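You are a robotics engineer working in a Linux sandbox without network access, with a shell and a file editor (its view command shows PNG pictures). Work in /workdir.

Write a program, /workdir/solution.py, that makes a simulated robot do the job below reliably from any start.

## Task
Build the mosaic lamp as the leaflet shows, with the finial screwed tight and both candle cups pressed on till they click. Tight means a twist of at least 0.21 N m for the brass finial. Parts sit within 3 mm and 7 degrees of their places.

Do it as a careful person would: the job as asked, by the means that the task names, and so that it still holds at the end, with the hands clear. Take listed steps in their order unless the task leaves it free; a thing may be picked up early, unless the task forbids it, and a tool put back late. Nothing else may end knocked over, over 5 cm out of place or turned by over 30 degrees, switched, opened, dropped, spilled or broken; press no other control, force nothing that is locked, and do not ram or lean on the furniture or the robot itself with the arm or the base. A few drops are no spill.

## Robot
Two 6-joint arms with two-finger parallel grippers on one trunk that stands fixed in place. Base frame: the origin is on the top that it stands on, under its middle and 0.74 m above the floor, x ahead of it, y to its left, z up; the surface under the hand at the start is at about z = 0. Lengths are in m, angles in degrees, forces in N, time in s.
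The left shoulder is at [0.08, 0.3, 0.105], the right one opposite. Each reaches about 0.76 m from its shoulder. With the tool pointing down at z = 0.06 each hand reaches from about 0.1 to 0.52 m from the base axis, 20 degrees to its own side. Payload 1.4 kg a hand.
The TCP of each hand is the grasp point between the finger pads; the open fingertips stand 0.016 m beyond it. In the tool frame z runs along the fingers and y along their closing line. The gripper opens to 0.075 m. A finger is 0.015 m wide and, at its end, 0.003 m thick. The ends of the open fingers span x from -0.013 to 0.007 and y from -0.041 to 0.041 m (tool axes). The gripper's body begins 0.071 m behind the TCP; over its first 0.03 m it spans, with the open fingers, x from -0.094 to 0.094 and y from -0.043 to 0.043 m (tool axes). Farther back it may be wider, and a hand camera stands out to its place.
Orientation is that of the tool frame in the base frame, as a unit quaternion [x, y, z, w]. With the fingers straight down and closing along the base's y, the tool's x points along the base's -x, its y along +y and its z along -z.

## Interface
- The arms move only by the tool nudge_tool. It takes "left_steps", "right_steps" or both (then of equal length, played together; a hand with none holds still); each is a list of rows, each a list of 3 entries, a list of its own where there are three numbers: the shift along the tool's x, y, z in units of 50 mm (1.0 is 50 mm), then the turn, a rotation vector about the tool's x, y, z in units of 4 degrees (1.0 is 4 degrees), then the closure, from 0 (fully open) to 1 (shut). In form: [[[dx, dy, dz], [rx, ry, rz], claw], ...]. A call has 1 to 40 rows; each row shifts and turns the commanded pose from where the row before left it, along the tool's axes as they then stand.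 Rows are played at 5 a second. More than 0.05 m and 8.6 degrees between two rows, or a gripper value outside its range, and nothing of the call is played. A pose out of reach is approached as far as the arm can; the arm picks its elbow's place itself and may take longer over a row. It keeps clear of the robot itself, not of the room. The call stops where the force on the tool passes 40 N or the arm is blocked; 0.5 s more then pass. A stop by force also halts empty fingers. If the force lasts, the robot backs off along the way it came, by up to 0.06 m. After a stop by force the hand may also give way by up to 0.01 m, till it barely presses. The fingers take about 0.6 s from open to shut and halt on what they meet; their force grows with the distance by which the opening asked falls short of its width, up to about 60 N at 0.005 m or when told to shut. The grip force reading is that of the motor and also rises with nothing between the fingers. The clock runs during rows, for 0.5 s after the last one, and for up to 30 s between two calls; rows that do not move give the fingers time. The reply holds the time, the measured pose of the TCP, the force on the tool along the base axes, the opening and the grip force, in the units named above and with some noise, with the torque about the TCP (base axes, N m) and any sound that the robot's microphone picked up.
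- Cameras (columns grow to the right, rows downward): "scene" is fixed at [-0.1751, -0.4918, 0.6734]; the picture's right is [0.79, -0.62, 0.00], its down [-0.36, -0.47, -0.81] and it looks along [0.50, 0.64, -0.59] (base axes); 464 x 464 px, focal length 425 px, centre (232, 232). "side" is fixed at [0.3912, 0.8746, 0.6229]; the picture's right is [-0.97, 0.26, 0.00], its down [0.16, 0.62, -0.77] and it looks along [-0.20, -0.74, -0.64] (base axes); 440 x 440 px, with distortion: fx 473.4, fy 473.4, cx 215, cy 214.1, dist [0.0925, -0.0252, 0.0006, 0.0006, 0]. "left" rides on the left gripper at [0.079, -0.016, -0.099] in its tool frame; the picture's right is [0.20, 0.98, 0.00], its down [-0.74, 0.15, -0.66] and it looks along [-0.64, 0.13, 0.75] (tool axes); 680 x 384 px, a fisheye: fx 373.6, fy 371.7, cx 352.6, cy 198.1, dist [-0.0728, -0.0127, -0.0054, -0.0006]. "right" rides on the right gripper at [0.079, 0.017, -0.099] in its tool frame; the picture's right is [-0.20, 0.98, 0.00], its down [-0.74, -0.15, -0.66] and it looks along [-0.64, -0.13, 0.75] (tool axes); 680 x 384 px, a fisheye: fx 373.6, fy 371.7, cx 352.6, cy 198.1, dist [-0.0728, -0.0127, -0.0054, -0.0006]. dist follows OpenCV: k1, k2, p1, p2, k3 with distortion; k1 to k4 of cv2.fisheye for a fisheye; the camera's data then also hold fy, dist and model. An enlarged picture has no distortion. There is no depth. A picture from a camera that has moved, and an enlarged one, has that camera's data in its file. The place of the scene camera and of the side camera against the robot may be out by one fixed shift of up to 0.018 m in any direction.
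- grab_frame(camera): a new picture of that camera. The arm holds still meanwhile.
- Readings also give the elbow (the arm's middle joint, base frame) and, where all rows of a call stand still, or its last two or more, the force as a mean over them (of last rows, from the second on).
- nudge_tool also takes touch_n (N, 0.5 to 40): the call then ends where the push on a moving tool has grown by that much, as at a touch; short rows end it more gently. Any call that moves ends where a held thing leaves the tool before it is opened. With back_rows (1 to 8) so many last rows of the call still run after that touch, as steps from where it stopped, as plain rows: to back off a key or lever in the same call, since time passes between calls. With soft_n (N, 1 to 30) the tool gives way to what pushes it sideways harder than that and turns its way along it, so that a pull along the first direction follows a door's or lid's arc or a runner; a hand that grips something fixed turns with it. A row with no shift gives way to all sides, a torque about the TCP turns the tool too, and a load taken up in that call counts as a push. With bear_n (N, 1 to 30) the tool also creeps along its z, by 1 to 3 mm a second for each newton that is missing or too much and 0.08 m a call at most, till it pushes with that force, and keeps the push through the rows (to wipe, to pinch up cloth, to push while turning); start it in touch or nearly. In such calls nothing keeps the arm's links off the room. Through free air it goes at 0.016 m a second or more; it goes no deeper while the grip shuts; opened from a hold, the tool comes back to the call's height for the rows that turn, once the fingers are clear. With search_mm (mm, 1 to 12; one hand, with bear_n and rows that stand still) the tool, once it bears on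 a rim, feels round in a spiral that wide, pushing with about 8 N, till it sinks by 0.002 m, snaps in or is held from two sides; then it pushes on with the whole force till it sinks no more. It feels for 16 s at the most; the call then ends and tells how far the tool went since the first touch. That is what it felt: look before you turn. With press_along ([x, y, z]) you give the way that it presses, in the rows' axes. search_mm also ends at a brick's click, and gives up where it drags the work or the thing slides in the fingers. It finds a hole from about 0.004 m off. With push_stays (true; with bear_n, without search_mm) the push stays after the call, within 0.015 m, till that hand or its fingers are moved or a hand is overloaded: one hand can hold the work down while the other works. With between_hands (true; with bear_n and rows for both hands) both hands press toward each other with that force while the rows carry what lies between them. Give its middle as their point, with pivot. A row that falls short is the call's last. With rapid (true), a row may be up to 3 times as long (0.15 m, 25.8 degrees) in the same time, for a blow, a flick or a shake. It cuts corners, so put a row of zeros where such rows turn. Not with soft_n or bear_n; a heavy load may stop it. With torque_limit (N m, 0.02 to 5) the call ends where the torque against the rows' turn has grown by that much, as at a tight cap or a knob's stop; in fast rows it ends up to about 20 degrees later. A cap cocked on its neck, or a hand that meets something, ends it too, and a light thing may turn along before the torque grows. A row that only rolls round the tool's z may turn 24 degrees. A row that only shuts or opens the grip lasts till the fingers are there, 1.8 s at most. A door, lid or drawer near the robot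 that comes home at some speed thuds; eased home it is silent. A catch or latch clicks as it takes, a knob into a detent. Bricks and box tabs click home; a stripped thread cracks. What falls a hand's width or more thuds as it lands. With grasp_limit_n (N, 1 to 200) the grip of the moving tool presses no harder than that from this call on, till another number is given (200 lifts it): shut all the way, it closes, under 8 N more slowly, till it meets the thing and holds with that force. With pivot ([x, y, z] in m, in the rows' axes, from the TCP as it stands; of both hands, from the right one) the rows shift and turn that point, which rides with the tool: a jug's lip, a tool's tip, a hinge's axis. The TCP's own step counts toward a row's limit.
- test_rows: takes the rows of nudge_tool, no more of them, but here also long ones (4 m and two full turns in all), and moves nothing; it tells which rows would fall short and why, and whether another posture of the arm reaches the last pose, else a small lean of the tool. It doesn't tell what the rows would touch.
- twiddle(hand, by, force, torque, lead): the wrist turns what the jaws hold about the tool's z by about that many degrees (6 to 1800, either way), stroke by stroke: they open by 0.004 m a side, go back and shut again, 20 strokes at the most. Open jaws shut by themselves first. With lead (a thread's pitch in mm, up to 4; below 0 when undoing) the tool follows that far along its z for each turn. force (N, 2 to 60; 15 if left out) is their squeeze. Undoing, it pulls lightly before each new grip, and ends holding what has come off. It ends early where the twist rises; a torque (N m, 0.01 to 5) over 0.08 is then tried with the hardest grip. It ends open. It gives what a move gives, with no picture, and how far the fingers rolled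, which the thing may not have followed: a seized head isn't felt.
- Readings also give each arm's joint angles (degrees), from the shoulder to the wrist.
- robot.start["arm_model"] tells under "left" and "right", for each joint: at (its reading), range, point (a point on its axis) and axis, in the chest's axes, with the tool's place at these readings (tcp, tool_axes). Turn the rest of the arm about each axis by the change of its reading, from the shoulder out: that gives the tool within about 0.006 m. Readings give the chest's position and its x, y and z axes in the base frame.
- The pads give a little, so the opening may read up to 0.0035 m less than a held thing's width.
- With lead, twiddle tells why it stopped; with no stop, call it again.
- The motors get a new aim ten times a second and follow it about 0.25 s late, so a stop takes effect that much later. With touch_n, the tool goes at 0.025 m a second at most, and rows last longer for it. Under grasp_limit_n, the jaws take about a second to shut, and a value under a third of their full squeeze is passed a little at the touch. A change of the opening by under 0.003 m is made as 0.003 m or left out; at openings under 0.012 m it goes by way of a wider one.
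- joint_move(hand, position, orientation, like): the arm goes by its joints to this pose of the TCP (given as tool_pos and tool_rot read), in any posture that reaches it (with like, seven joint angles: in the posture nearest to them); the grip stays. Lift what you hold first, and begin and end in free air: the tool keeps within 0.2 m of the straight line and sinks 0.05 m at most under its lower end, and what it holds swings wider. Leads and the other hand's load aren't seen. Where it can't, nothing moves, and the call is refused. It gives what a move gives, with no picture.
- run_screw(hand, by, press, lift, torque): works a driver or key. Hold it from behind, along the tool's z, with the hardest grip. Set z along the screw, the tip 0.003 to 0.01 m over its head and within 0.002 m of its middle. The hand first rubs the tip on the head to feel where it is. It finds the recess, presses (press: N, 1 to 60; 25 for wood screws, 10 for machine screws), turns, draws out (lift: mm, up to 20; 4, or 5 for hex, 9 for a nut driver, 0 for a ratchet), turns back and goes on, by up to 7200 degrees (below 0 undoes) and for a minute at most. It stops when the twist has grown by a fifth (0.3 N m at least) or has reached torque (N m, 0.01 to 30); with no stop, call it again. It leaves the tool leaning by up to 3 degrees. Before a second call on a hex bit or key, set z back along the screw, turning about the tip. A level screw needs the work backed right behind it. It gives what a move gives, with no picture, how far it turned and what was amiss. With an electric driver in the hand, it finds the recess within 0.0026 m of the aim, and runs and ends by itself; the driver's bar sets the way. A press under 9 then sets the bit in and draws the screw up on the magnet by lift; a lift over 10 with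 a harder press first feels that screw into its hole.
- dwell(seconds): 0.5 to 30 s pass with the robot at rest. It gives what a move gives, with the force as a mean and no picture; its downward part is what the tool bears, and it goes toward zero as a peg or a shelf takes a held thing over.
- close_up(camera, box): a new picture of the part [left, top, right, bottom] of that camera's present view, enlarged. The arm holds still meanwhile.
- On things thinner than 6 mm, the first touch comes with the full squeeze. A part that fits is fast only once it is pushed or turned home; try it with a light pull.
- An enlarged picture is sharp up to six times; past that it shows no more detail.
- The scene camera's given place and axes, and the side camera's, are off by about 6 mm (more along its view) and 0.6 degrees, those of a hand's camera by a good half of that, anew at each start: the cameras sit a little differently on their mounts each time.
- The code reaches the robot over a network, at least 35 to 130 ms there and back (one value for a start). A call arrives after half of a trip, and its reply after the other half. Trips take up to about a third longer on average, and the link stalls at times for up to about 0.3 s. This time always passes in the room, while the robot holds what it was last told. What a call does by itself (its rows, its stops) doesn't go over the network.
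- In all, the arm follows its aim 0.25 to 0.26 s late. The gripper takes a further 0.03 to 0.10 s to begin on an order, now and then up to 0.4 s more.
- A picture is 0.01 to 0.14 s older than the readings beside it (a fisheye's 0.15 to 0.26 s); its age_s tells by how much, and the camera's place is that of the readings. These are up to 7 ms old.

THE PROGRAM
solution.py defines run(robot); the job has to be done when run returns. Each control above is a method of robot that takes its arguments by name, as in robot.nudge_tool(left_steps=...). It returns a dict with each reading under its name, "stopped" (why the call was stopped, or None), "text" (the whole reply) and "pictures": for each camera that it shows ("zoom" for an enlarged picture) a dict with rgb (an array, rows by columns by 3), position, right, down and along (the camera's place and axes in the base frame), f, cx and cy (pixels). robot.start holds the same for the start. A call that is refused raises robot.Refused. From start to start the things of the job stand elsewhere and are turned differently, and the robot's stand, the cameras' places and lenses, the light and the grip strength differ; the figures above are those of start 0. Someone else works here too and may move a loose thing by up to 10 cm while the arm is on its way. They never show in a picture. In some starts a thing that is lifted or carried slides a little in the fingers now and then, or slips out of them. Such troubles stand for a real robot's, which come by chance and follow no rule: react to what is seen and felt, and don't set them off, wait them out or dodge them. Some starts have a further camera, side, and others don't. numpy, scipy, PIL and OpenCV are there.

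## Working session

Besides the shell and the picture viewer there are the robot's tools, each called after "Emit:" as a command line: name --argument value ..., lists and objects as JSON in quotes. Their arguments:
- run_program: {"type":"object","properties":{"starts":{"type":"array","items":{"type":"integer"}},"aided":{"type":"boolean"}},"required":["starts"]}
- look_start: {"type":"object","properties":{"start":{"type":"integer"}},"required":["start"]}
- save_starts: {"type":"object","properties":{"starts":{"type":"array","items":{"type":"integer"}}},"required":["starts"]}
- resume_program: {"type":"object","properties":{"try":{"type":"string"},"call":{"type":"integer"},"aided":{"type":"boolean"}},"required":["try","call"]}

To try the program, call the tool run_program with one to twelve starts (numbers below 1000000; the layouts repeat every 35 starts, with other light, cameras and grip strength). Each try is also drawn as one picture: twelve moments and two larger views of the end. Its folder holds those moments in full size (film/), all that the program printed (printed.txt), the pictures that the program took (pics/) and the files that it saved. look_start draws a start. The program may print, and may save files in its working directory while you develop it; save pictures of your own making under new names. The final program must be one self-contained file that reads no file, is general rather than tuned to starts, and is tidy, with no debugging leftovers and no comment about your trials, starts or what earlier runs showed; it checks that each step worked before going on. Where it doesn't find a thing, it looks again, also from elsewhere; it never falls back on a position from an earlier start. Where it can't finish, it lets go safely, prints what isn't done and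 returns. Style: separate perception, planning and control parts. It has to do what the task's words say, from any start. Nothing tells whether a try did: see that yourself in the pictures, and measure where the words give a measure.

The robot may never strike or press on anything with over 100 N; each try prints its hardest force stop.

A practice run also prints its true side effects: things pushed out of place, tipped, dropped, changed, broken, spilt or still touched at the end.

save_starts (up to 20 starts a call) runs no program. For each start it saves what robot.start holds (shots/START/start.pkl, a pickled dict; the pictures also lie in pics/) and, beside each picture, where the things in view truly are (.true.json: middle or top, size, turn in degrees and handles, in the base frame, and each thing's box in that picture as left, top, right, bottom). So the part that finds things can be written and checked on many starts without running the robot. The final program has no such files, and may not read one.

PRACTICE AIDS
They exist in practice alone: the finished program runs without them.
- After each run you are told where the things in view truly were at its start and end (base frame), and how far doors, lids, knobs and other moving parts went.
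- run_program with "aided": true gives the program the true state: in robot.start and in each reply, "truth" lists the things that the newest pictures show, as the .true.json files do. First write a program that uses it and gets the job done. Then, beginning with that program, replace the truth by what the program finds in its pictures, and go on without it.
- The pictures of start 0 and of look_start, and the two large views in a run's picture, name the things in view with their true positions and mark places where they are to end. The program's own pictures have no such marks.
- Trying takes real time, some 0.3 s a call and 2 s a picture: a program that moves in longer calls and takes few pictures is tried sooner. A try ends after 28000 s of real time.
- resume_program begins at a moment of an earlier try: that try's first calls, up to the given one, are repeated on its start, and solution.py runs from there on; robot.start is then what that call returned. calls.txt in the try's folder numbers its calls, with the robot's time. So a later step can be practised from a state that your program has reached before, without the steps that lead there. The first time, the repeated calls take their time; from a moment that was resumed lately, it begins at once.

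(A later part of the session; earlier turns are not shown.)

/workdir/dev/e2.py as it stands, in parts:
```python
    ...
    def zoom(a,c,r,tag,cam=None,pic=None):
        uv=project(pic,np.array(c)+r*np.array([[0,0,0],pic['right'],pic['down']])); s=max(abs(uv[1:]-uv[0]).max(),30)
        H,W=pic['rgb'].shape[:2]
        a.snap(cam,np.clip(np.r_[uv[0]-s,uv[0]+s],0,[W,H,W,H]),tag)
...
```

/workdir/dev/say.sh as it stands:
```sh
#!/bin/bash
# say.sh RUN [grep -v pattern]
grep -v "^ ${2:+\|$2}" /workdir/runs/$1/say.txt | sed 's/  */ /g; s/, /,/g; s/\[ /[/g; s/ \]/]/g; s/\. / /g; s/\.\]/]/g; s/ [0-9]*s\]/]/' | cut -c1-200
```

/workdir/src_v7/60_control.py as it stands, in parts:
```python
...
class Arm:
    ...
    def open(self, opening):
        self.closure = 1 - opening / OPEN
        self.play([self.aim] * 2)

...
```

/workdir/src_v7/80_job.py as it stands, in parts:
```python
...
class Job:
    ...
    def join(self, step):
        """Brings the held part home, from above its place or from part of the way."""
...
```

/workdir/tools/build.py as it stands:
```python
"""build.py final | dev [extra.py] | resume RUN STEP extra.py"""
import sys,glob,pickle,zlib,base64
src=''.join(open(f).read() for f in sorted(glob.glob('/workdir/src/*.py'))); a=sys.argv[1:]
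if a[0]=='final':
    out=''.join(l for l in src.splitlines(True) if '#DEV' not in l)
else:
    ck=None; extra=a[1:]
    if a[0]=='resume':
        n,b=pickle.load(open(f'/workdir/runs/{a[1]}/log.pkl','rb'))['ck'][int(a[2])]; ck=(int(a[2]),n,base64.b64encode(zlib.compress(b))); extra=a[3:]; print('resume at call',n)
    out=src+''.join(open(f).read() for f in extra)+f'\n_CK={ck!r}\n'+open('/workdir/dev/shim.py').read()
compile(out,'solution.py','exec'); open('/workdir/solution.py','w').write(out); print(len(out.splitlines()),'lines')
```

View /tmp/a.png

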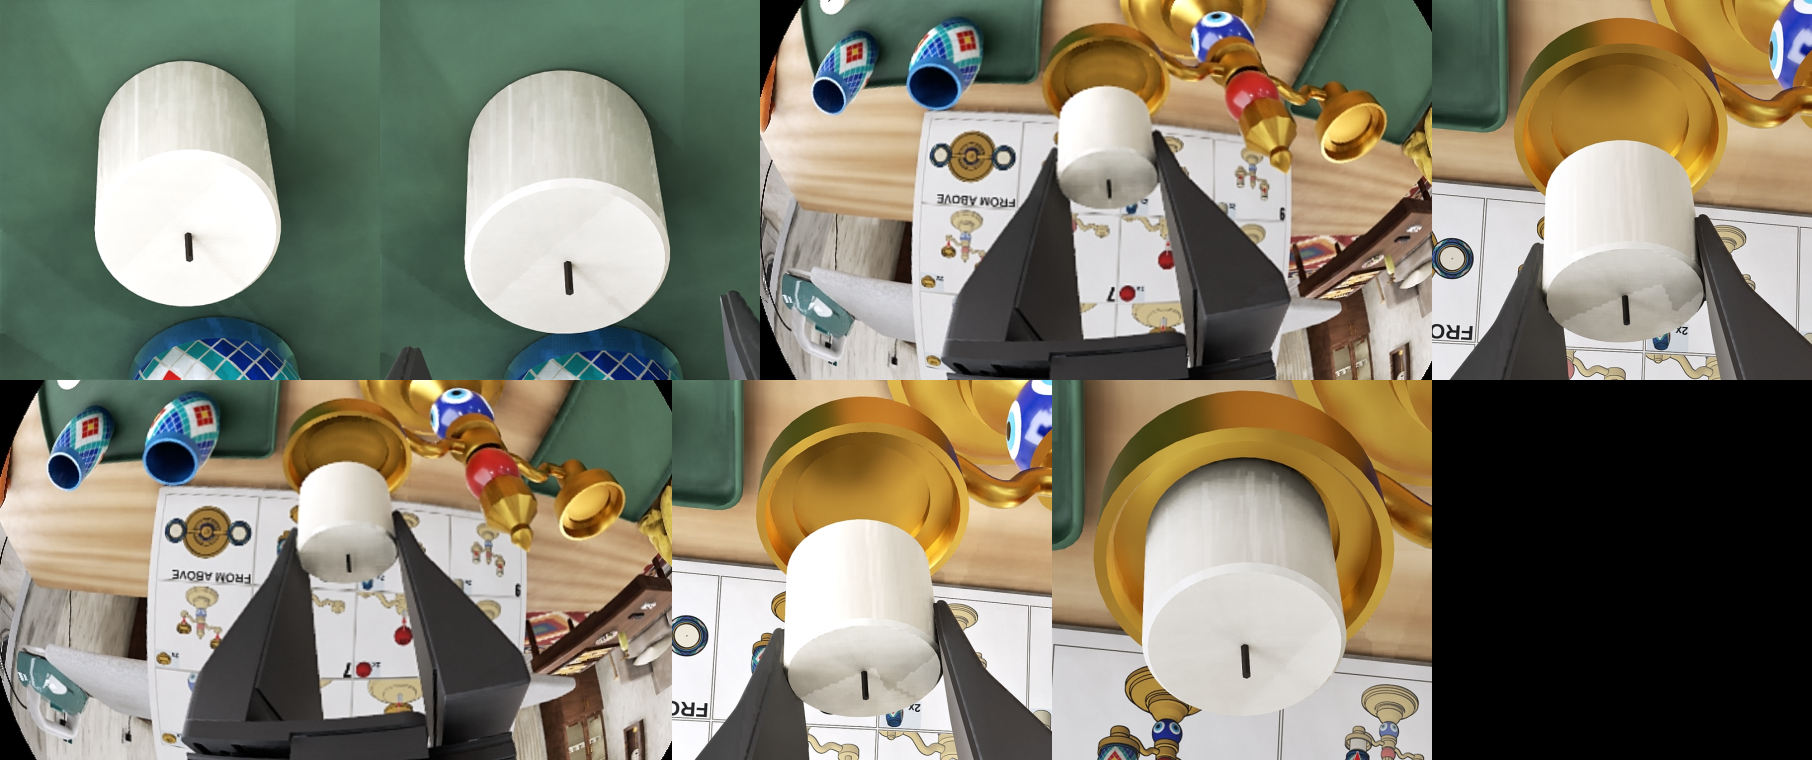

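```bash
cd /workdir && python3 tools/build.py dev
```

```text
2394 lines
```

Emit:
run_program --starts '[2001,2030,2032,2034,2038,2042,2047,2053]' --aided true

```text
start 2001: the program ran to its end; ended at 1175 s after 648 calls; force stops 0; side effects: none; picture: runs/026_start2001/film.png
truly, at the start (base frame, m): brass bell middle [0.335, 0.27, 0.02], turned -90.0 degrees; blue eye bead middle [0.185, 0.19, 0.021], turned -90.0 degrees; brass collar middle [0.335, 0.11, 0.01], turned -90.0 degrees; two-armed bracket middle [0.26, 0.195, 0.016], turned -90.0 degrees; red bead middle [0.185, 0.275, 0.016], turned -90.0 degrees; votive candle middle [0.28, -0.295, 0.02], turned -2.0 degrees; mosaic shade middle [0.347, -0.263, 0.039], turned -89.0 degrees; votive candle middle [0.266, -0.374, 0.02], turned -89.0 degrees; mosaic shade middle [0.348, -0.373, 0.039], turned -89.0 degrees; brass finial middle [0.185, 0.11, 0.024], turned 90.0 degrees; candle cup middle [0.185, -0.265, 0.018], turned 91.0 degrees; candle cup middle [0.186, -0.375, 0.018], turned 91.0 degrees; yellow t-shirt middle [0.335, 0.434, 0.035], its own corners (two of the hem, then the upper outer ends) [[0.356, 0.344, 0.014], [0.369, 0.429, 0.002], [0.407, 0.504, 0.001], [0.245, 0.395, 0.004]], the middle of its top edge [0.294, 0.52, 0.004], 22% lying open; green shade tray middle [0.267, -0.319, 0.007], turned -89.0 degrees; green stem tray middle [0.26, 0.195, 0.007], turned -90.0 degrees; lamp leaflet middle [0.533, -0.1, 0.133], turned -90.0 degrees
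truly, at the end (base frame, m): brass bell middle [0.285, -0.07, 0.046], turned 171.0 degrees; blue eye bead middle [0.286, -0.07, 0.079], turned -130.0 degrees; brass collar middle [0.286, -0.07, 0.102], turned -79.0 degrees; two-armed bracket middle [0.285, -0.07, 0.12], turned -90.0 degrees; red bead middle [0.286, -0.07, 0.136], turned -120.0 degrees; votive candle middle [0.284, -0.15, 0.153], turned -11.0 degrees; mosaic shade middle [0.285, 0.01, 0.175], turned -69.0 degrees; votive candle middle [0.284, 0.01, 0.153], turned -29.0 degrees; mosaic shade middle [0.284, -0.151, 0.175], turned -6.0 degrees; brass finial middle [0.285, -0.07, 0.167], turned 45.0 degrees; candle cup middle [0.284, -0.15, 0.133], turned -150.0 degrees; candle cup middle [0.286, 0.01, 0.133], turned -128.0 degrees; yellow t-shirt middle [0.335, 0.434, 0.035], its own corners (two of the hem, then the upper outer ends) [[0.356, 0.344, 0.014], [0.369, 0.429, 0.002], [0.407, 0.504, 0.001], [0.245, 0.395, 0.004]], the middle of its top edge [0.294, 0.52, 0.004], 22% lying open; green shade tray middle [0.267, -0.319, 0.007], turned -89.0 degrees; orange napkin middle [0.319, -0.567, 0.018], its own corners [[0.327, -0.548, 0.001], [0.421, -0.593, 0.001], [0.231, -0.557, 0.04], [0.183, -0.553, 0.001]], 22% lying open; green stem tray middle [0.26, 0.195, 0.007], turned -90.0 degrees
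Attempt 1 at the shade failed: the shade does not go down.
The lamp is built.
[647 1170s] placed 1 [-0.5  0.6 -0.3  0.2 -0.1 -0. ] [285, 10, 140, -69, 0] | real 2171 s

start 2030: the program ran to its end; ended at 1063 s after 539 calls; force stops 0; side effects: none; picture: runs/026_start2030/film.png
truly, at the start (base frame, m): brass bell middle [0.381, 0.508, 0.02], turned -87.0 degrees; blue eye bead middle [0.235, 0.42, 0.021], turned -87.0 degrees; brass collar middle [0.389, 0.348, 0.01], turned -87.0 degrees; two-armed bracket middle [0.321, 0.413, 0.016], turned -91.0 degrees; red bead middle [0.231, 0.505, 0.016], turned -87.0 degrees; votive candle middle [0.308, -0.03, 0.02], turned -90.0 degrees; mosaic shade middle [0.39, -0.03, 0.039], turned -90.0 degrees; votive candle middle [0.312, -0.099, 0.02], turned 174.0 degrees; mosaic shade middle [0.39, -0.14, 0.039], turned -90.0 degrees; brass finial middle [0.24, 0.34, 0.024], turned 93.0 degrees; candle cup middle [0.228, -0.03, 0.018], turned 90.0 degrees; candle cup middle [0.228, -0.14, 0.018], turned 90.0 degrees; orange napkin middle [0.369, -0.317, 0.018], its own corners [[0.377, -0.298, 0.001], [0.471, -0.343, 0.001], [0.281, -0.307, 0.04], [0.233, -0.303, 0.001]], 22% lying open; lamp foot middle [0.335, 0.18, 0.08], turned -90.0 degrees; green stem tray middle [0.31, 0.429, 0.007], turned -87.0 degrees; lamp leaflet middle [0.575, 0.172, 0.133], turned -94.0 degrees
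truly, at the end (base frame, m): brass bell middle [0.335, 0.179, 0.046], turned 94.0 degrees; blue eye bead middle [0.335, 0.18, 0.079], turned 93.0 degrees; brass collar middle [0.335, 0.179, 0.102], turned -117.0 degrees; two-armed bracket middle [0.335, 0.18, 0.12], turned 90.0 degrees; red bead middle [0.334, 0.18, 0.136], turned 153.0 degrees; votive candle middle [0.334, 0.101, 0.153], turned -99.0 degrees; mosaic shade middle [0.334, 0.099, 0.175], turned -110.0 degrees; votive candle middle [0.334, 0.259, 0.153], turned -145.0 degrees; mosaic shade middle [0.336, 0.26, 0.175], turned -49.0 degrees; brass finial middle [0.335, 0.18, 0.167], turned -13.0 degrees; candle cup middle [0.335, 0.26, 0.133], turned 91.0 degrees; candle cup middle [0.334, 0.1, 0.133], turned 89.0 degrees; green stem tray middle [0.31, 0.429, 0.007], turned -87.0 degrees; orange napkin middle [0.369, -0.317, 0.018], its own corners [[0.377, -0.298, 0.001], [0.471, -0.343, 0.001], [0.281, -0.307, 0.04], [0.233, -0.303, 0.001]], 22% lying open; lamp foot middle [0.335, 0.18, 0.08], turned -90.0 degrees; yellow t-shirt middle [0.385, 0.684, 0.035], its own corners (two of the hem, then the upper outer ends) [[0.406, 0.594, 0.014], [0.419, 0.679, 0.002], [0.457, 0.754, 0.001], [0.295, 0.645, 0.004]], the middle of its top edge [0.344, 0.77, 0.004], 22% lying open
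The lamp is built.
[538 1060s] placed 1 [ 0.2  0.6 -0.3  0.1  0.  -0. ] [336, 260, 140, -49, 0] | real 1840 s

start 2032: the program ran to its end; ended at 1041 s after 534 calls; force stops 0; side effects: none; picture: runs/026_start2032/film.png
truly, at the start (base frame, m): brass bell middle [0.385, 0.52, 0.02], turned -90.0 degrees; blue eye bead middle [0.235, 0.44, 0.021], turned -90.0 degrees; brass collar middle [0.385, 0.36, 0.01], turned -90.0 degrees; two-armed bracket middle [0.31, 0.445, 0.016], turned -90.0 degrees; red bead middle [0.235, 0.525, 0.016], turned -90.0 degrees; votive candle middle [0.292, -0.032, 0.02], turned -87.0 degrees; mosaic shade middle [0.374, -0.029, 0.039], turned -87.0 degrees; votive candle middle [0.305, -0.102, 0.02], turned -107.0 degrees; mosaic shade middle [0.379, -0.138, 0.039], turned -87.0 degrees; brass finial middle [0.235, 0.36, 0.024], turned 90.0 degrees; candle cup middle [0.212, -0.036, 0.018], turned 93.0 degrees; candle cup middle [0.217, -0.146, 0.018], turned 93.0 degrees; orange napkin middle [0.369, -0.317, 0.018], its own corners [[0.377, -0.298, 0.001], [0.471, -0.343, 0.001], [0.281, -0.307, 0.04], [0.233, -0.303, 0.001]], 22% lying open; lamp foot middle [0.335, 0.18, 0.08], turned -90.0 degrees; lamp leaflet middle [0.555, 0.158, 0.133], turned -89.0 degrees; green stem tray middle [0.31, 0.445, 0.007], turned -90.0 degrees
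truly, at the end (base frame, m): brass bell middle [0.335, 0.18, 0.046], turned 90.0 degrees; blue eye bead middle [0.335, 0.179, 0.079], turned 90.0 degrees; brass collar middle [0.336, 0.179, 0.102], turned -125.0 degrees; two-armed bracket middle [0.335, 0.18, 0.12], turned 89.0 degrees; red bead middle [0.335, 0.179, 0.136], turned 170.0 degrees; votive candle middle [0.334, 0.1, 0.153], turned -106.0 degrees; mosaic shade middle [0.335, 0.101, 0.175], turned -96.0 degrees; votive candle middle [0.335, 0.26, 0.153], turned -77.0 degrees; mosaic shade middle [0.335, 0.26, 0.175], turned -47.0 degrees; brass finial middle [0.335, 0.18, 0.167], turned -16.0 degrees; candle cup middle [0.336, 0.26, 0.133], turned 84.0 degrees; candle cup middle [0.335, 0.1, 0.133], turned 93.0 degrees; green stem tray middle [0.31, 0.445, 0.007], turned -90.0 degrees; orange napkin middle [0.369, -0.317, 0.018], its own corners [[0.377, -0.298, 0.001], [0.471, -0.343, 0.001], [0.281, -0.307, 0.04], [0.233, -0.303, 0.001]], 22% lying open; lamp foot middle [0.335, 0.18, 0.08], turned -90.0 degrees; yellow t-shirt middle [0.385, 0.684, 0.035], its own corners (two of the hem, then the upper outer ends) [[0.406, 0.594, 0.014], [0.419, 0.679, 0.002], [0.457, 0.754, 0.001], [0.295, 0.645, 0.004]], the middle of its top edge [0.344, 0.77, 0.004], 22% lying open
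The lamp is built.
[533 1037s] placed 1 [-0.4  0.8 -0.5  0.  -0.1  0. ] [335, 260, 140, -47, 0] | real 1953 s

start 2034: the program ran to its end; ended at 1121 s after 622 calls; force stops 0; side effects: none; picture: runs/026_start2034/film.png
truly, at the start (base frame, m): brass bell middle [0.335, 0.27, 0.02], turned -90.0 degrees; blue eye bead middle [0.185, 0.19, 0.021], turned -90.0 degrees; brass collar middle [0.335, 0.11, 0.01], turned -90.0 degrees; two-armed bracket middle [0.26, 0.195, 0.016], turned -90.0 degrees; red bead middle [0.185, 0.275, 0.016], turned -90.0 degrees; votive candle middle [0.253, -0.302, 0.02], turned 31.0 degrees; mosaic shade middle [0.329, -0.284, 0.039], turned -91.0 degrees; votive candle middle [0.245, -0.392, 0.02], turned -91.0 degrees; mosaic shade middle [0.327, -0.394, 0.039], turned -91.0 degrees; brass finial middle [0.185, 0.11, 0.024], turned 90.0 degrees; candle cup middle [0.167, -0.28, 0.018], turned 89.0 degrees; candle cup middle [0.165, -0.39, 0.018], turned 89.0 degrees; yellow t-shirt middle [0.335, 0.434, 0.035], its own corners (two of the hem, then the upper outer ends) [[0.356, 0.344, 0.014], [0.369, 0.429, 0.002], [0.407, 0.504, 0.001], [0.245, 0.395, 0.004]], the middle of its top edge [0.294, 0.52, 0.004], 22% lying open; green shade tray middle [0.248, -0.337, 0.007], turned -91.0 degrees; green stem tray middle [0.26, 0.195, 0.007], turned -90.0 degrees; lamp leaflet middle [0.51, -0.085, 0.133], turned -93.0 degrees
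truly, at the end (base frame, m): brass bell middle [0.285, -0.07, 0.046], turned -169.0 degrees; blue eye bead middle [0.284, -0.07, 0.079], turned 10.0 degrees; brass collar middle [0.286, -0.071, 0.102], turned -100.0 degrees; two-armed bracket middle [0.285, -0.07, 0.12], turned -90.0 degrees; red bead middle [0.286, -0.07, 0.136], turned -119.0 degrees; votive candle middle [0.285, -0.15, 0.153], turned 22.0 degrees; mosaic shade middle [0.283, 0.01, 0.175], turned -50.0 degrees; votive candle middle [0.284, 0.009, 0.153], turned -30.0 degrees; mosaic shade middle [0.285, -0.15, 0.175], turned -70.0 degrees; brass finial middle [0.285, -0.07, 0.167], turned 108.0 degrees; candle cup middle [0.285, -0.15, 0.134], turned 64.0 degrees; candle cup middle [0.285, 0.01, 0.133], turned -120.0 degrees; yellow t-shirt middle [0.335, 0.434, 0.035], its own corners (two of the hem, then the upper outer ends) [[0.356, 0.344, 0.014], [0.369, 0.429, 0.002], [0.407, 0.504, 0.001], [0.245, 0.395, 0.004]], the middle of its top edge [0.294, 0.52, 0.004], 22% lying open; green shade tray middle [0.248, -0.337, 0.007], turned -91.0 degrees; orange napkin middle [0.319, -0.567, 0.018], its own corners [[0.327, -0.548, 0.001], [0.421, -0.593, 0.001], [0.231, -0.557, 0.04], [0.183, -0.553, 0.001]], 22% lying open; green stem tray middle [0.26, 0.195, 0.007], turned -90.0 degrees
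Attempt 1 at the finial failed: the finial is not where it was.
The lamp is built.
[621 1116s] placed 1 [-0.3 -0.1 -0.3  0.1 -0.1  0. ] [283, 10, 140, -50, 0] | real 2000 s

start 2038: the program ran to its end; ended at 1039 s after 579 calls; force stops 0; side effects: none; picture: runs/026_start2038/film.png
truly, at the start (base frame, m): brass bell middle [0.335, 0.27, 0.02], turned -90.0 degrees; blue eye bead middle [0.185, 0.19, 0.021], turned -90.0 degrees; brass collar middle [0.335, 0.11, 0.01], turned -90.0 degrees; two-armed bracket middle [0.26, 0.195, 0.016], turned -90.0 degrees; red bead middle [0.185, 0.275, 0.016], turned -90.0 degrees; votive candle middle [0.258, -0.28, 0.02], turned -90.0 degrees; mosaic shade middle [0.34, -0.28, 0.039], turned -90.0 degrees; votive candle middle [0.273, -0.364, 0.02], turned -154.0 degrees; mosaic shade middle [0.34, -0.39, 0.039], turned -90.0 degrees; brass finial middle [0.185, 0.11, 0.024], turned 90.0 degrees; candle cup middle [0.178, -0.28, 0.018], turned 90.0 degrees; candle cup middle [0.178, -0.39, 0.018], turned 90.0 degrees; yellow t-shirt middle [0.335, 0.434, 0.035], its own corners (two of the hem, then the upper outer ends) [[0.356, 0.344, 0.014], [0.369, 0.429, 0.002], [0.407, 0.504, 0.001], [0.245, 0.395, 0.004]], the middle of its top edge [0.294, 0.52, 0.004], 22% lying open; green shade tray middle [0.26, -0.335, 0.007], turned -90.0 degrees; green stem tray middle [0.26, 0.195, 0.007], turned -90.0 degrees; lamp leaflet middle [0.531, -0.097, 0.133], turned -90.0 degrees
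truly, at the end (base frame, m): brass bell middle [0.284, -0.07, 0.046], turned -97.0 degrees; blue eye bead middle [0.286, -0.07, 0.079], turned -130.0 degrees; brass collar middle [0.286, -0.07, 0.102], turned -70.0 degrees; two-armed bracket middle [0.285, -0.07, 0.12], turned -90.0 degrees; votive candle middle [0.284, 0.01, 0.153], turned 10.0 degrees; mosaic shade middle [0.285, 0.01, 0.175], turned -60.0 degrees; votive candle middle [0.284, -0.15, 0.153], turned -114.0 degrees; mosaic shade middle [0.284, -0.149, 0.175], turned -10.0 degrees; brass finial middle [0.285, -0.07, 0.167], turned 38.0 degrees; candle cup middle [0.285, -0.15, 0.133], turned -81.0 degrees; candle cup middle [0.286, 0.01, 0.133], turned -110.0 degrees; green shade tray middle [0.26, -0.335, 0.007], turned -90.0 degrees; yellow t-shirt middle [0.335, 0.434, 0.035], its own corners (two of the hem, then the upper outer ends) [[0.356, 0.344, 0.014], [0.369, 0.429, 0.002], [0.407, 0.504, 0.001], [0.245, 0.395, 0.004]], the middle of its top edge [0.294, 0.52, 0.004], 22% lying open; orange napkin middle [0.319, -0.567, 0.018], its own corners [[0.327, -0.548, 0.001], [0.421, -0.593, 0.001], [0.231, -0.557, 0.04], [0.183, -0.553, 0.001]], 22% lying open; green stem tray middle [0.26, 0.195, 0.007], turned -90.0 degrees; lamp foot middle [0.285, -0.07, 0.08], turned -90.0 degrees
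Attempt 1 at the bell failed: the bell is not where it was.
The lamp is built.
[578 1034s] placed 1 [-0.6  0.1 -0.5  0.2 -0.1  0. ] [285, 10, 140, -60, 0] | real 1770 s

start 2042: the program ran to its end; ended at 1058 s after 587 calls; force stops 0; side effects: none; picture: runs/026_start2042/film.png
truly, at the start (base frame, m): brass bell middle [0.335, 0.27, 0.02], turned -90.0 degrees; blue eye bead middle [0.185, 0.19, 0.021], turned -90.0 degrees; brass collar middle [0.335, 0.11, 0.01], turned -90.0 degrees; two-armed bracket middle [0.26, 0.195, 0.016], turned -90.0 degrees; red bead middle [0.185, 0.275, 0.016], turned -90.0 degrees; votive candle middle [0.245, -0.315, 0.02], turned 88.0 degrees; mosaic shade middle [0.34, -0.28, 0.039], turned -90.0 degrees; votive candle middle [0.258, -0.39, 0.02], turned -90.0 degrees; mosaic shade middle [0.34, -0.39, 0.039], turned -90.0 degrees; brass finial middle [0.185, 0.11, 0.024], turned 90.0 degrees; candle cup middle [0.178, -0.28, 0.018], turned 90.0 degrees; candle cup middle [0.178, -0.39, 0.018], turned 90.0 degrees; yellow t-shirt middle [0.335, 0.434, 0.035], its own corners (two of the hem, then the upper outer ends) [[0.356, 0.344, 0.014], [0.369, 0.429, 0.002], [0.407, 0.504, 0.001], [0.245, 0.395, 0.004]], the middle of its top edge [0.294, 0.52, 0.004], 22% lying open; green shade tray middle [0.26, -0.335, 0.007], turned -90.0 degrees; green stem tray middle [0.26, 0.195, 0.007], turned -90.0 degrees; lamp leaflet middle [0.532, -0.075, 0.133], turned -88.0 degrees
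truly, at the end (base frame, m): brass bell middle [0.284, -0.07, 0.046], turned -169.0 degrees; blue eye bead middle [0.285, -0.069, 0.079], turned 120.0 degrees; brass collar middle [0.286, -0.07, 0.102], turned -100.0 degrees; two-armed bracket middle [0.285, -0.07, 0.12], turned -90.0 degrees; red bead middle [0.284, -0.071, 0.136], turned 70.0 degrees; votive candle middle [0.284, -0.15, 0.153], turned 168.0 degrees; mosaic shade middle [0.284, 0.01, 0.175], turned -59.0 degrees; votive candle middle [0.284, 0.01, 0.153], turned -29.0 degrees; mosaic shade middle [0.284, -0.15, 0.175], turned -69.0 degrees; brass finial middle [0.285, -0.07, 0.167], turned 47.0 degrees; candle cup middle [0.285, -0.15, 0.133], turned -70.0 degrees; candle cup middle [0.285, 0.01, 0.133], turned -119.0 degrees; yellow t-shirt middle [0.335, 0.434, 0.035], its own corners (two of the hem, then the upper outer ends) [[0.356, 0.344, 0.014], [0.369, 0.429, 0.002], [0.407, 0.504, 0.001], [0.245, 0.395, 0.004]], the middle of its top edge [0.294, 0.52, 0.004], 22% lying open; green shade tray middle [0.26, -0.335, 0.007], turned -90.0 degrees; orange napkin middle [0.319, -0.567, 0.018], its own corners [[0.327, -0.548, 0.001], [0.421, -0.593, 0.001], [0.231, -0.557, 0.04], [0.183, -0.553, 0.001]], 22% lying open; green stem tray middle [0.26, 0.195, 0.007], turned -90.0 degrees
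The lamp is built.
[586 1053s] placed 1 [-0.6  0.3 -0.5  0.1 -0.2 -0. ] [284, 10, 140, -59, 0] | real 1803 s

start 2047: the program ran to its end; ended at 1039 s after 574 calls; force stops 0; side effects: none; picture: runs/026_start2047/film.png
truly, at the start (base frame, m): brass bell middle [0.335, 0.27, 0.02], turned -90.0 degrees; blue eye bead middle [0.185, 0.19, 0.021], turned -90.0 degrees; brass collar middle [0.335, 0.11, 0.01], turned -90.0 degrees; two-armed bracket middle [0.26, 0.195, 0.016], turned -90.0 degrees; red bead middle [0.185, 0.275, 0.016], turned -90.0 degrees; votive candle middle [0.255, -0.297, 0.02], turned -7.0 degrees; mosaic shade middle [0.349, -0.288, 0.039], turned -92.0 degrees; votive candle middle [0.263, -0.395, 0.02], turned -92.0 degrees; mosaic shade middle [0.345, -0.398, 0.039], turned -92.0 degrees; brass finial middle [0.185, 0.11, 0.024], turned 90.0 degrees; candle cup middle [0.187, -0.282, 0.018], turned 88.0 degrees; candle cup middle [0.183, -0.392, 0.018], turned 88.0 degrees; yellow t-shirt middle [0.335, 0.434, 0.035], its own corners (two of the hem, then the upper outer ends) [[0.356, 0.344, 0.014], [0.369, 0.429, 0.002], [0.407, 0.504, 0.001], [0.245, 0.395, 0.004]], the middle of its top edge [0.294, 0.52, 0.004], 22% lying open; green shade tray middle [0.267, -0.34, 0.007], turned -92.0 degrees; green stem tray middle [0.26, 0.195, 0.007], turned -90.0 degrees; lamp leaflet middle [0.531, -0.068, 0.133], turned -94.0 degrees
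truly, at the end (base frame, m): brass bell middle [0.284, -0.07, 0.046], turned 170.0 degrees; blue eye bead middle [0.285, -0.069, 0.079], turned 120.0 degrees; brass collar middle [0.285, -0.071, 0.102], turned -79.0 degrees; two-armed bracket middle [0.285, -0.07, 0.12], turned -90.0 degrees; red bead middle [0.285, -0.071, 0.136], turned -129.0 degrees; votive candle middle [0.283, -0.15, 0.153], turned -26.0 degrees; mosaic shade middle [0.285, 0.009, 0.175], turned -41.0 degrees; votive candle middle [0.284, 0.009, 0.153], turned -22.0 degrees; mosaic shade middle [0.283, -0.15, 0.175], turned -11.0 degrees; brass finial middle [0.285, -0.07, 0.167], turned 48.0 degrees; candle cup middle [0.284, -0.15, 0.133], turned 68.0 degrees; candle cup middle [0.285, 0.01, 0.133], turned -121.0 degrees; green shade tray middle [0.267, -0.34, 0.007], turned -92.0 degrees; yellow t-shirt middle [0.335, 0.434, 0.035], its own corners (two of the hem, then the upper outer ends) [[0.356, 0.344, 0.014], [0.369, 0.429, 0.002], [0.407, 0.504, 0.001], [0.245, 0.395, 0.004]], the middle of its top edge [0.294, 0.52, 0.004], 22% lying open; orange napkin middle [0.319, -0.567, 0.018], its own corners [[0.327, -0.548, 0.001], [0.421, -0.593, 0.001], [0.231, -0.557, 0.04], [0.183, -0.553, 0.001]], 22% lying open; green stem tray middle [0.26, 0.195, 0.007], turned -90.0 degrees
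The lamp is built.
[573 1034s] placed 1 [-0.2 -0.2 -0.5  0.1 -0.2  0. ] [285, 9, 140, -41, 0] | real 1802 s

start 2053: the program ran to its end; ended at 1111 s after 617 calls; force stops 0; side effects: none; picture: runs/026_start2053/film.png
truly, at the start (base frame, m): brass bell middle [0.335, 0.27, 0.02], turned -90.0 degrees; blue eye bead middle [0.185, 0.19, 0.021], turned -90.0 degrees; brass collar middle [0.335, 0.11, 0.01], turned -90.0 degrees; two-armed bracket middle [0.26, 0.195, 0.016], turned -90.0 degrees; red bead middle [0.185, 0.275, 0.016], turned -90.0 degrees; votive candle middle [0.258, -0.275, 0.02], turned -94.0 degrees; mosaic shade middle [0.34, -0.281, 0.039], turned -94.0 degrees; votive candle middle [0.249, -0.385, 0.02], turned -94.0 degrees; mosaic shade middle [0.331, -0.391, 0.039], turned -94.0 degrees; brass finial middle [0.185, 0.11, 0.024], turned 90.0 degrees; candle cup middle [0.178, -0.269, 0.018], turned 86.0 degrees; candle cup middle [0.17, -0.379, 0.018], turned 86.0 degrees; yellow t-shirt middle [0.335, 0.434, 0.035], its own corners (two of the hem, then the upper outer ends) [[0.356, 0.344, 0.014], [0.369, 0.429, 0.002], [0.407, 0.504, 0.001], [0.245, 0.395, 0.004]], the middle of its top edge [0.294, 0.52, 0.004], 22% lying open; green shade tray middle [0.256, -0.33, 0.007], turned -94.0 degrees; green stem tray middle [0.26, 0.195, 0.007], turned -90.0 degrees; lamp leaflet middle [0.536, -0.071, 0.133], turned -91.0 degrees
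truly, at the end (base frame, m): brass bell middle [0.284, -0.07, 0.046], turned -166.0 degrees; blue eye bead middle [0.284, -0.07, 0.079], turned 17.0 degrees; brass collar middle [0.286, -0.07, 0.102], turned -103.0 degrees; two-armed bracket middle [0.285, -0.07, 0.12], turned -91.0 degrees; red bead middle [0.285, -0.07, 0.136], turned 59.0 degrees; votive candle middle [0.283, -0.149, 0.153], turned -53.0 degrees; mosaic shade middle [0.284, 0.01, 0.175], turned -53.0 degrees; votive candle middle [0.285, 0.01, 0.153], turned -33.0 degrees; mosaic shade middle [0.284, -0.149, 0.175], turned -73.0 degrees; brass finial middle [0.285, -0.07, 0.167], turned 40.0 degrees; candle cup middle [0.284, -0.15, 0.133], turned -173.0 degrees; candle cup middle [0.286, 0.01, 0.133], turned -133.0 degrees; yellow t-shirt middle [0.335, 0.434, 0.035], its own corners (two of the hem, then the upper outer ends) [[0.356, 0.344, 0.014], [0.369, 0.429, 0.002], [0.407, 0.504, 0.001], [0.245, 0.395, 0.004]], the middle of its top edge [0.294, 0.52, 0.004], 22% lying open; green shade tray middle [0.256, -0.33, 0.007], turned -94.0 degrees; orange napkin middle [0.319, -0.567, 0.018], its own corners [[0.327, -0.548, 0.001], [0.421, -0.593, 0.001], [0.231, -0.557, 0.04], [0.183, -0.553, 0.001]], 22% lying open; green stem tray middle [0.26, 0.195, 0.007], turned -90.0 degrees
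The lamp is built.
[616 1106s] placed 1 [-0.4  0.2 -0.4  0.1 -0.4 -0. ] [284, 10, 140, -53, 0] | real 1856 s
```

```bash
cd /workdir && python3 tools/build.py final; for r in runs/026_*; do echo $r $(awk '/== step/{s=$6} /pecked/{c[s]++} END{for(k in c) printf "%s:%d ",k,c[k]}' $r/say.txt); grep -h "TROUBLE\|EXC\|TEXT" $r/say.txt | grep -v "snap\|torque" | cut -c1-160; done
```

```text
2286 lines
runs/026_start2001 bell:1 cup:6 bracket:1 shade:16
[597 1099s] TROUBLE the shade does not go down [285, -152, 140, -6, 0]
runs/026_start2030
runs/026_start2032
runs/026_start2034
[274 449s] TROUBLE the finial is not where it was [272, 131, 4, 134, 0]
runs/026_start2038
[78 154s] TROUBLE the bell is not where it was [316, 218, 4, -89, 0]
runs/026_start2042 bell:3
runs/026_start2047
runs/026_start2053 bracket:3
```

```bash
cd /workdir && dev/say.sh 026_start2001 "press\|twist\|turned" | sed -n '/step 6/,$p' | awk '/pecked/{k++; if(k>3&&k%4) next} !/pecked/{k=0} {print}' | cut -c1-150 | head -75; dev/say.sh 026_start2034 | grep twist | tail -5
```

```text
[389] == step 6 cup real 1342
[393] anyhow cup right 0 5 0.65 0.65
[404] shut 0.0569 [0.6 0.1 -0.9 -0.4 -0 0.3]
[405] aside [186.9 108.6 3.9] 0.01345
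[409] lowered [-2.1 0.1 12 0.2 -0 0.3] [0.2 2 3.7]
[412] plan cup right 0 17 0.86 0.77
[423] shut 0.0562 [0.8 -0.2 -0.5 -0 0 -0]
[428] raw grip [-1.6 0.4 1.9 -0 -0.2 -0] 0.6887 2.37
[428] grip [-1.1 0.4 1 0 -0.1 -0] opening 0.0554
[428] base True ['bracket','bell','foot','collar'] [-0.8 -0 0.1] from foot [-1.4 -80.2 118.8]
[432] above [0.3 -0.9 -0.1 -0.2 0 -0]
[433] lowered [-1.8 -1 1.3 -0.1 -0.1 0.1] [-1.3 -1.4 1.3]
[435] pecked [0 0] [0.5 0.3 4.1 0.5 -1 0] [0.4 -0.7 5]
[437] pecked [1.6 0] [2.1 0.1 4 0.2 -0.5 -0.1] [0.3 -0.5 4.1]
[439] pecked [0.8 1.4] [0.3 2.1 4.2 0.3 -0.5 0] [0.5 -0.1 4.7]
[441] pecked [-0.8 1.4] [-1.2 2.1 4.1 0.2 -0.2 0] [0.9 0.2 4.8]
[450] TEXT heard: snap
[456] placed 1 [-0.6 -0.9 1.1 0.3 -0.1 -0] [284,-150,120,-150,0]
[456] == step 7 cup real 1559
[457] plan cup right 0 17 0.73 0.76
[468] shut 0.0564 [0.5 -0.4 -1 -0.1 -0.1 0.3]
[474] raw grip [-0.2 0.5 -0.3 -0.4 -0.3 0.1] 0.7023 1.412
[474] grip [-0.3 0.5 -0.2 -0.3 -0.2 0.2] opening 0.0564
[474] base True ['bracket','finial'] [-0.3 0.1 -0] from foot [0.7 79.8 119]
[478] above [0.1 -0.2 0.3 0.1 -0.1 0]
[479] lowered [-0.4 -1.1 1 0.2 -0.5 0] [0.1 -0.3 1.8]
[484] TEXT heard: snap
[490] placed 1 [-0.8 -0.6 1.1 0.2 -0.2 -0] [286,10,120,-128,0]
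[490] == step 8 candle real 1675
[491] plan candle right 0 15 0.81 0.58
[503] shut 0.0348 [0.5 -0.1 -0.9 0.1 0.1 0.2]
[508] raw grip [-0.9 -0.1 2.8 0 0.3 -0] 0.6927 2.138
[508] grip [-0.1 0 1.3 0 0.2 -0] opening 0.0348
[508] base True ['red bead','finial','cup','blue bead','collar','cup'] [-0.3 0.7 0.4] from foot [-2.3 -80.5 136.3]
[512] above [0.4 -0 0.8 -0 -0.2 -0]
[513] lowered [0.1 0.4 0.1 -0.1 -0.1 0] [1.5 -0.1 3.1]
[518] placed 1 [0.2 -0 -0.3 -0 0.7 0] [284,-150,137,-11,0]
[518] == step 9 candle real 1742
[519] plan candle right 0 20 0.84 0.6
[530] shut 0.0348 [0.7 0.2 -1.4 0.1 -0 0.2]
[535] raw grip [-1 -0.1 2.6 0 0.1 0] 0.6956 2.016
[535] grip [-0.2 0 1.2 0 0.1 -0] opening 0.0348
[535] base True ['cup'] [-0.2 -0.4 0.5] from foot [0 78.4 136.5]
[539] above [-0.9 -0.1 0.4 0.1 -0.2 -0]
[540] lowered [0.4 0.5 -0 0.1 -0.2 0] [0 1.2 2]
[545] placed 1 [-0.6 0.5 -0.3 -0.7 0.5 0] [284,9,137,-29,0]
[545] == step 10 shade real 1810
[545] plan shade right 0 20 0.87 0.64
[553] shut 0.0559 [0 -0.4 -0.9 -0 0 -0]
[558] raw grip [0.1 0.1 0.9 0.2 -0.4 -0.1] 0.7822 0.9193
[558] grip [0.2 0.1 0.6 0.1 -0.4 -0.1] opening 0.0552
[558] base True ['red bead','candle','finial','cup','candle','collar','cup'] [-0 -0 0.1] from foot [-2.5 -80.5 140.7]
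[562] above [-0.6 -0.2 0.9 0.2 -0.2 -0]
[565] lowered [0.6 0.9 4.2 0.8 -1.1 0.1] [0.9 -0.5 4]
[567] pecked [0 0] [0.3 0.5 3.6 0.3 -0.7 0.1] [1 1 3.3]
[569] pecked [1.6 0] [2 0.2 3.5 0.4 -0.7 -0] [0.8 1.3 3.5]
[571] pecked [0.8 1.4] [1.2 2 3.1 0.5 -0.8 -0.3] [0.5 -0.1 3.5]
[573] pecked [-0.8 1.4] [0.1 2 2.9 0.5 -0.8 -0.2] [0.7 0 3.7]
[581] pecked [3.2 0] [4 0.2 3.1 0.4 -0.8 -0.3] [-0.3 0.6 4.2]
[589] pecked [-3 1.1] [0.2 1.4 3 0.5 -1.3 -0.4] [0.7 0.4 2.6]
[597] pecked [2.5 -2.1] [3.2 -2.3 2.8 0.4 -0.7 -0.2] [-0.7 1.2 4]
[597] TROUBLE the shade does not go down [285,-152,140,-6,0]
[598] drawn [0 -0.2 7.2 0.2 -0.1 -0] [-0.6 -0.1 -1.4]
[599] drawn [0.5 0.5 13 0.1 0.1 -0.2] [-1.5 -1.1 -2.8]
[600] drawn [0.1 -0.2 18.6 0 0.1 -0.2] [-0.1 1.4 -1.3]
[601] drawn [0.3 0 24.9 0.1 0.1 -0.2] [-0.8 -1.1 -2.9]
[602] drawn [-0.2 0 30.3 0.1 0.2 -0.3] [-0.1 0.1 -2.1]
[603] drawn [0.8 0.4 36.4 0.1 0.2 -0.4] [-0.8 -0.7 -1.6]
[604] drawn [0.9 0.9 41.9 0.1 0.2 -0.3] [0 0.2 -2.3]
[605] drawn [0.4 0.6 47.2 0.1 0.2 -0.4] [-1.1 -0.5 -1.3]
[606] drawn [0.4 0.1 53.1 0.1 0.2 -0.4] [-1.1 0.4 -1.6]
[609] raw grip [2 0.1 4.5 -0.1 0.7 0] 0.7839 4.819
[609] grip [2.1 0.1 4.3 -0.1 0.7 0.1] opening 0.055
[609] base True ['red bead','candle','finial','cup','candle','collar','cup'] [0 -0 0.1] from foot [-2.5 -80.6 140.8]
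[613] above [0.1 0.8 0.3 -0.1 -0.1 0]
[415] twist 0.26 2.56 0.0262 [118,0] [-90,0] [285,-70,0,-90,0]
[416] twist 0.25 2.835 0.0262 [115,0] [-90,0] [285,-70,0,-90,0]
[417] twist 0.35 3.122 0.0262 [113,0] [-90,0] [285,-70,0,-90,0]
[418] twist 0.37 3.457 0.0262 [110,0] [-90,0] [285,-70,0,-90,0]
[419] twist 0.5 3.757 0.0262 [108,0] [-90,0] [285,-70,0,-90,0]
```

```bash
cd /workdir; for r in runs/026_*; do python3 - $r <<'E'
import sys,re
L=[l for l in open(sys.argv[1]+'/say.txt') if ' twist ' in l]
T=[(float(l.split()[3]),float(l.split()[4]),float(l.split()[5]),int(re.findall(r'\[(-?\d+),',l)[0])) for l in L]
print(sys.argv[1][-4:],'open:',' '.join('%.2f'%t[0] for t in T[1:6]),'| lag %.1f'%(sum(t[1] for t in T[1:6])/5),'| last:',' '.join('%.2f/%.1f/%d'%(t[0],t[1],t[3]) for t in T[-5:]),len(T))
E
done
```

```text
2001 open: 0.02 0.03 0.04 0.04 0.01 | lag 0.8 | last: 0.29/2.4/50 0.26/2.4/50 0.28/2.8/50 0.35/3.0/48 0.40/3.4/45 19
2030 open: 0.00 0.01 -0.01 0.02 0.03 | lag 1.0 | last: 0.14/2.4/-5 0.25/3.0/-7 0.30/2.9/-9 0.32/3.0/-11 0.35/3.5/-13 16
2032 open: 0.01 0.01 0.05 0.04 0.04 | lag 1.3 | last: 0.17/2.8/-6 0.22/2.9/-9 0.36/3.2/-12 0.30/3.3/-14 0.40/3.5/-16 16
2034 open: 0.02 0.04 0.01 0.00 0.05 | lag 0.8 | last: 0.26/2.6/118 0.25/2.8/115 0.35/3.1/113 0.37/3.5/110 0.50/3.8/108 15
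2038 open: -0.03 -0.03 -0.01 0.01 0.03 | lag 1.2 | last: 0.13/2.8/49 0.19/2.9/47 0.23/2.8/43 0.37/3.0/41 0.31/3.2/38 14
2042 open: 0.05 0.05 0.02 0.02 0.02 | lag 0.9 | last: 0.21/2.6/56 0.26/2.7/54 0.34/3.1/51 0.38/3.2/48 0.54/3.6/47 15
2047 open: 0.01 0.01 -0.01 0.01 0.04 | lag 0.7 | last: 0.28/2.5/53 0.25/2.2/53 0.32/2.7/52 0.32/2.7/50 0.34/3.2/48 18
2053 open: 0.02 0.00 0.02 0.06 -0.05 | lag 1.1 | last: 0.15/2.5/42 0.10/2.4/42 0.37/2.7/41 0.39/3.2/41 0.46/3.5/40 23
```

```bash
cd /workdir && cat src/35_map.py; python3 - <<'E'
import cv2,numpy as np
try: cv2.remap(np.zeros((50,50,2),np.float32),np.zeros((10,40000,2),np.float32),None,cv2.INTER_CUBIC); print('ok')
except Exception as e: print(str(e)[-150:])
import glob
print({cv2.imread(f).shape for f in glob.glob('/workdir/runs/025_start2001/pics/*zoom.png')[:20]})
E
```

```text
# ======================================================================================
# Perception: one estimate of the arms' errors and the parts' places, from all pictures
# ======================================================================================

@dataclass(eq=False)
class View:
    """Where a picture was taken: the joints as read, and the unknowns for their play."""
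    hand: str
    joints: np.ndarray
    play: np.ndarray


@dataclass(eq=False)
class Mark:
    """A pose at which something stands still: a first guess, and the unknowns that mend it."""
    guess: np.ndarray
    unknowns: np.ndarray


@dataclass(eq=False)
class Sighting:
    """A mark (or with none, the hand's own fingers) as fitted in a view."""
    view: View
    mark: Mark
    fit: Fit
    linear: tuple = None


class Estimate:
    """Least squares over all sightings.

    For each arm it holds the offsets of its joints, their sag, and the errors in the pose
    of its base and of its camera.  Poses in the room that come from here are true ones.
    """
    ARM_SIGMAS = np.r_[np.array([1.5, 0.7, 0.7, 2.5, 1.5, 2.5]) * DEG,
                       1e-6, 0.01, 0.01, 0.04, 0.04, 0.04,
                       np.array([10, 8, 5]) * MM, np.array([0.3, 0.6, 0.3]) * DEG,
                       np.array([2.2, 2.2, 4.5]) * MM, np.array([0.2, 0.2, 0.2]) * DEG]
    PLAY_SIGMAS = np.array([0.13, 0.05, 0.05, 0.1, 0.1, 0.12]) * DEG
    USUAL_SAG = np.array([0, 0.016, 0.005, 0.11, 0.11, 0.05])

    def __init__(self):
        self.values, self.sigmas, self.spread = np.zeros(0), np.zeros(0), np.zeros((0, 0))
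        self.arms = {hand: self.new_unknowns(self.ARM_SIGMAS) for hand in HANDS}
        self.certain = self.new_unknowns(np.full(6, 1e-6))
        self.sightings = []

    def new_unknowns(self, sigmas):
        self.values = np.r_[self.values, np.zeros(len(sigmas))]
        self.sigmas = np.r_[self.sigmas, sigmas]
        self.spread = block_diag(self.spread, np.diag(sigmas) ** 2)
        return np.arange(len(self.values) - len(sigmas), len(self.values))

    def new_view(self, hand, joints):
        return View(hand, joints, self.new_unknowns(self.PLAY_SIGMAS))

    def new_mark(self, guess, sigmas):
        return Mark(guess, self.new_unknowns(sigmas))

    def place(self, mark):
        return moved(mark.guess, *self.values[mark.unknowns].reshape(2, 3))

    def base(self, hand):
        shift, turn = self.values[self.arms[hand][12:18]].reshape(2, 3)
        return pose(ARM_BASE[hand] + shift, turn) @ pose(-ARM_BASE[hand])

    def mount(self, hand):
        return CAMERA_MOUNT[hand] @ pose(*self.values[self.arms[hand][18:]].reshape(2, 3))

    def joint_errors(self, hand, joints, view=None):
        offsets, sag = self.values[self.arms[hand][:12]].reshape(2, 6)
        play = self.values[view.play] if view else 0
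        return offsets + (self.USUAL_SAG + sag) * weight_levers(hand, joints) + play

    def tool(self, hand, joints, view=None):
        """The tool's true pose at these readings, with the joints' play as in the view."""
        return self.base(hand) @ tool_pose(hand, joints + self.joint_errors(hand, joints, view))

    def joints(self, hand, tool, view=None):
        """The readings at which the tool truly has this pose, or None."""
        joints = joints_for(hand, inverse(self.base(hand)) @ tool)
        if joints is None:
            return None
        return joints - self.joint_errors(hand, joints - self.values[self.arms[hand][:6]], view)

    def camera(self, view):
        return self.tool(view.hand, view.joints, view) @ self.mount(view.hand)

    def predict(self, view, mark):
        """A mark's pose in the camera's frame, the unknowns behind it and its slopes by them."""
        hand, arm = view.hand, self.arms[view.hand]
        if mark is None:
            seen = inverse(self.mount(hand))
            return seen, arm[18:], -lever(seen[:3, 3])
        back, place = inverse(self.camera(view)), self.place(mark)
        seen, into_camera = back @ place, block_diag(back[:3, :3], back[:3, :3])
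        joints = view.joints + self.joint_errors(hand, view.joints, view)
        by_joints = (lever(place[:3, 3] - self.tool(hand, view.joints, view)[:3, 3])
                     @ jacobian(hand, joints))
        by_arm = np.c_[by_joints, by_joints, by_joints * weight_levers(hand, view.joints),
                       lever(place[:3, 3] - ARM_BASE[hand])]
        return (seen, np.r_[view.play, arm, mark.unknowns],
                np.c_[-into_camera @ by_arm, -lever(seen[:3, 3]), into_camera])

    def expect(self, view, mark):
        """A mark's pose in the camera's frame, and its covariance."""
        seen, unknowns, slopes = self.predict(view, mark)
        return seen, slopes @ self.spread[np.ix_(unknowns, unknowns)] @ slopes.T

    def likely_cameras(self, view):
        """Poses that a view's camera may well have, a few degrees of tilt apart."""
        camera = self.camera(view)
        spread = self.expect(view, Mark(camera, self.certain))[1]
        tilting = np.c_[np.zeros((2, 3)), camera[:2, :3]]
        tilts = np.array(list(product(np.arange(-3, 4) * 3.5 * DEG, repeat=2)))
        weighed = tilts @ np.linalg.inv(tilting @ spread @ tilting.T)
        return [camera @ pose(*(spread @ tilting.T @ way).reshape(2, 3))
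                for tilt, way in zip(tilts, weighed) if tilt @ way < 3.5 ** 2]

    def surprise(self, view, mark, fit):
        """By how many sigmas a fit differs from what was expected of the mark."""
        return fit.blend(*self.expect(view, mark))[1]

    def add(self, view, mark, fit):
        self.sightings.append(Sighting(view, mark, fit))
        for _ in range(6):
            if self.improve() < 0.001:
                break

    def improve(self):
        """One robust Gauss-Newton step; gives its size."""
        knowledge, pull = np.diag(self.sigmas ** -2), -self.values / self.sigmas ** 2
        for sighting in self.sightings:
            is_new = sighting.linear is None
            unknowns, misfit, slopes = self.misfit(sighting)
            weight = 1 if is_new else 1 / (1 + misfit @ misfit / 25)
            knowledge[np.ix_(unknowns, unknowns)] += weight * slopes.T @ slopes
            pull[unknowns] -= weight * slopes.T @ misfit
        scale = np.outer(self.sigmas, self.sigmas)
        self.spread = np.linalg.inv(knowledge * scale) * scale
        step = self.spread @ pull
        self.values = self.values + step
        return abs(step).max()

    def misfit(self, sighting):
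        """A sighting's unknowns, misfit and slopes; worked out anew when the unknowns change."""
        if sighting.linear:
            unknowns, values, misfit, slopes = sighting.linear
            if abs(self.values[unknowns] - values).max() < 0.003:
                return unknowns, misfit + slopes @ (self.values[unknowns] - values), slopes
        fit = sighting.fit
        seen, unknowns, slopes = self.predict(sighting.view, sighting.mark)
        misfit, slopes = fit.root @ difference(seen, fit.pose) + fit.rest, fit.root @ slopes
        sighting.linear = unknowns, self.values[unknowns], misfit, slopes
        return unknowns, misfit, slopes


cpp:1713: error: (-215:Assertion failed) dst.cols < SHRT_MAX && dst.rows < SHRT_MAX && src.cols < SHRT_MAX && src.rows < SHRT_MAX in function 'remap'

{(680, 680, 3)}
```

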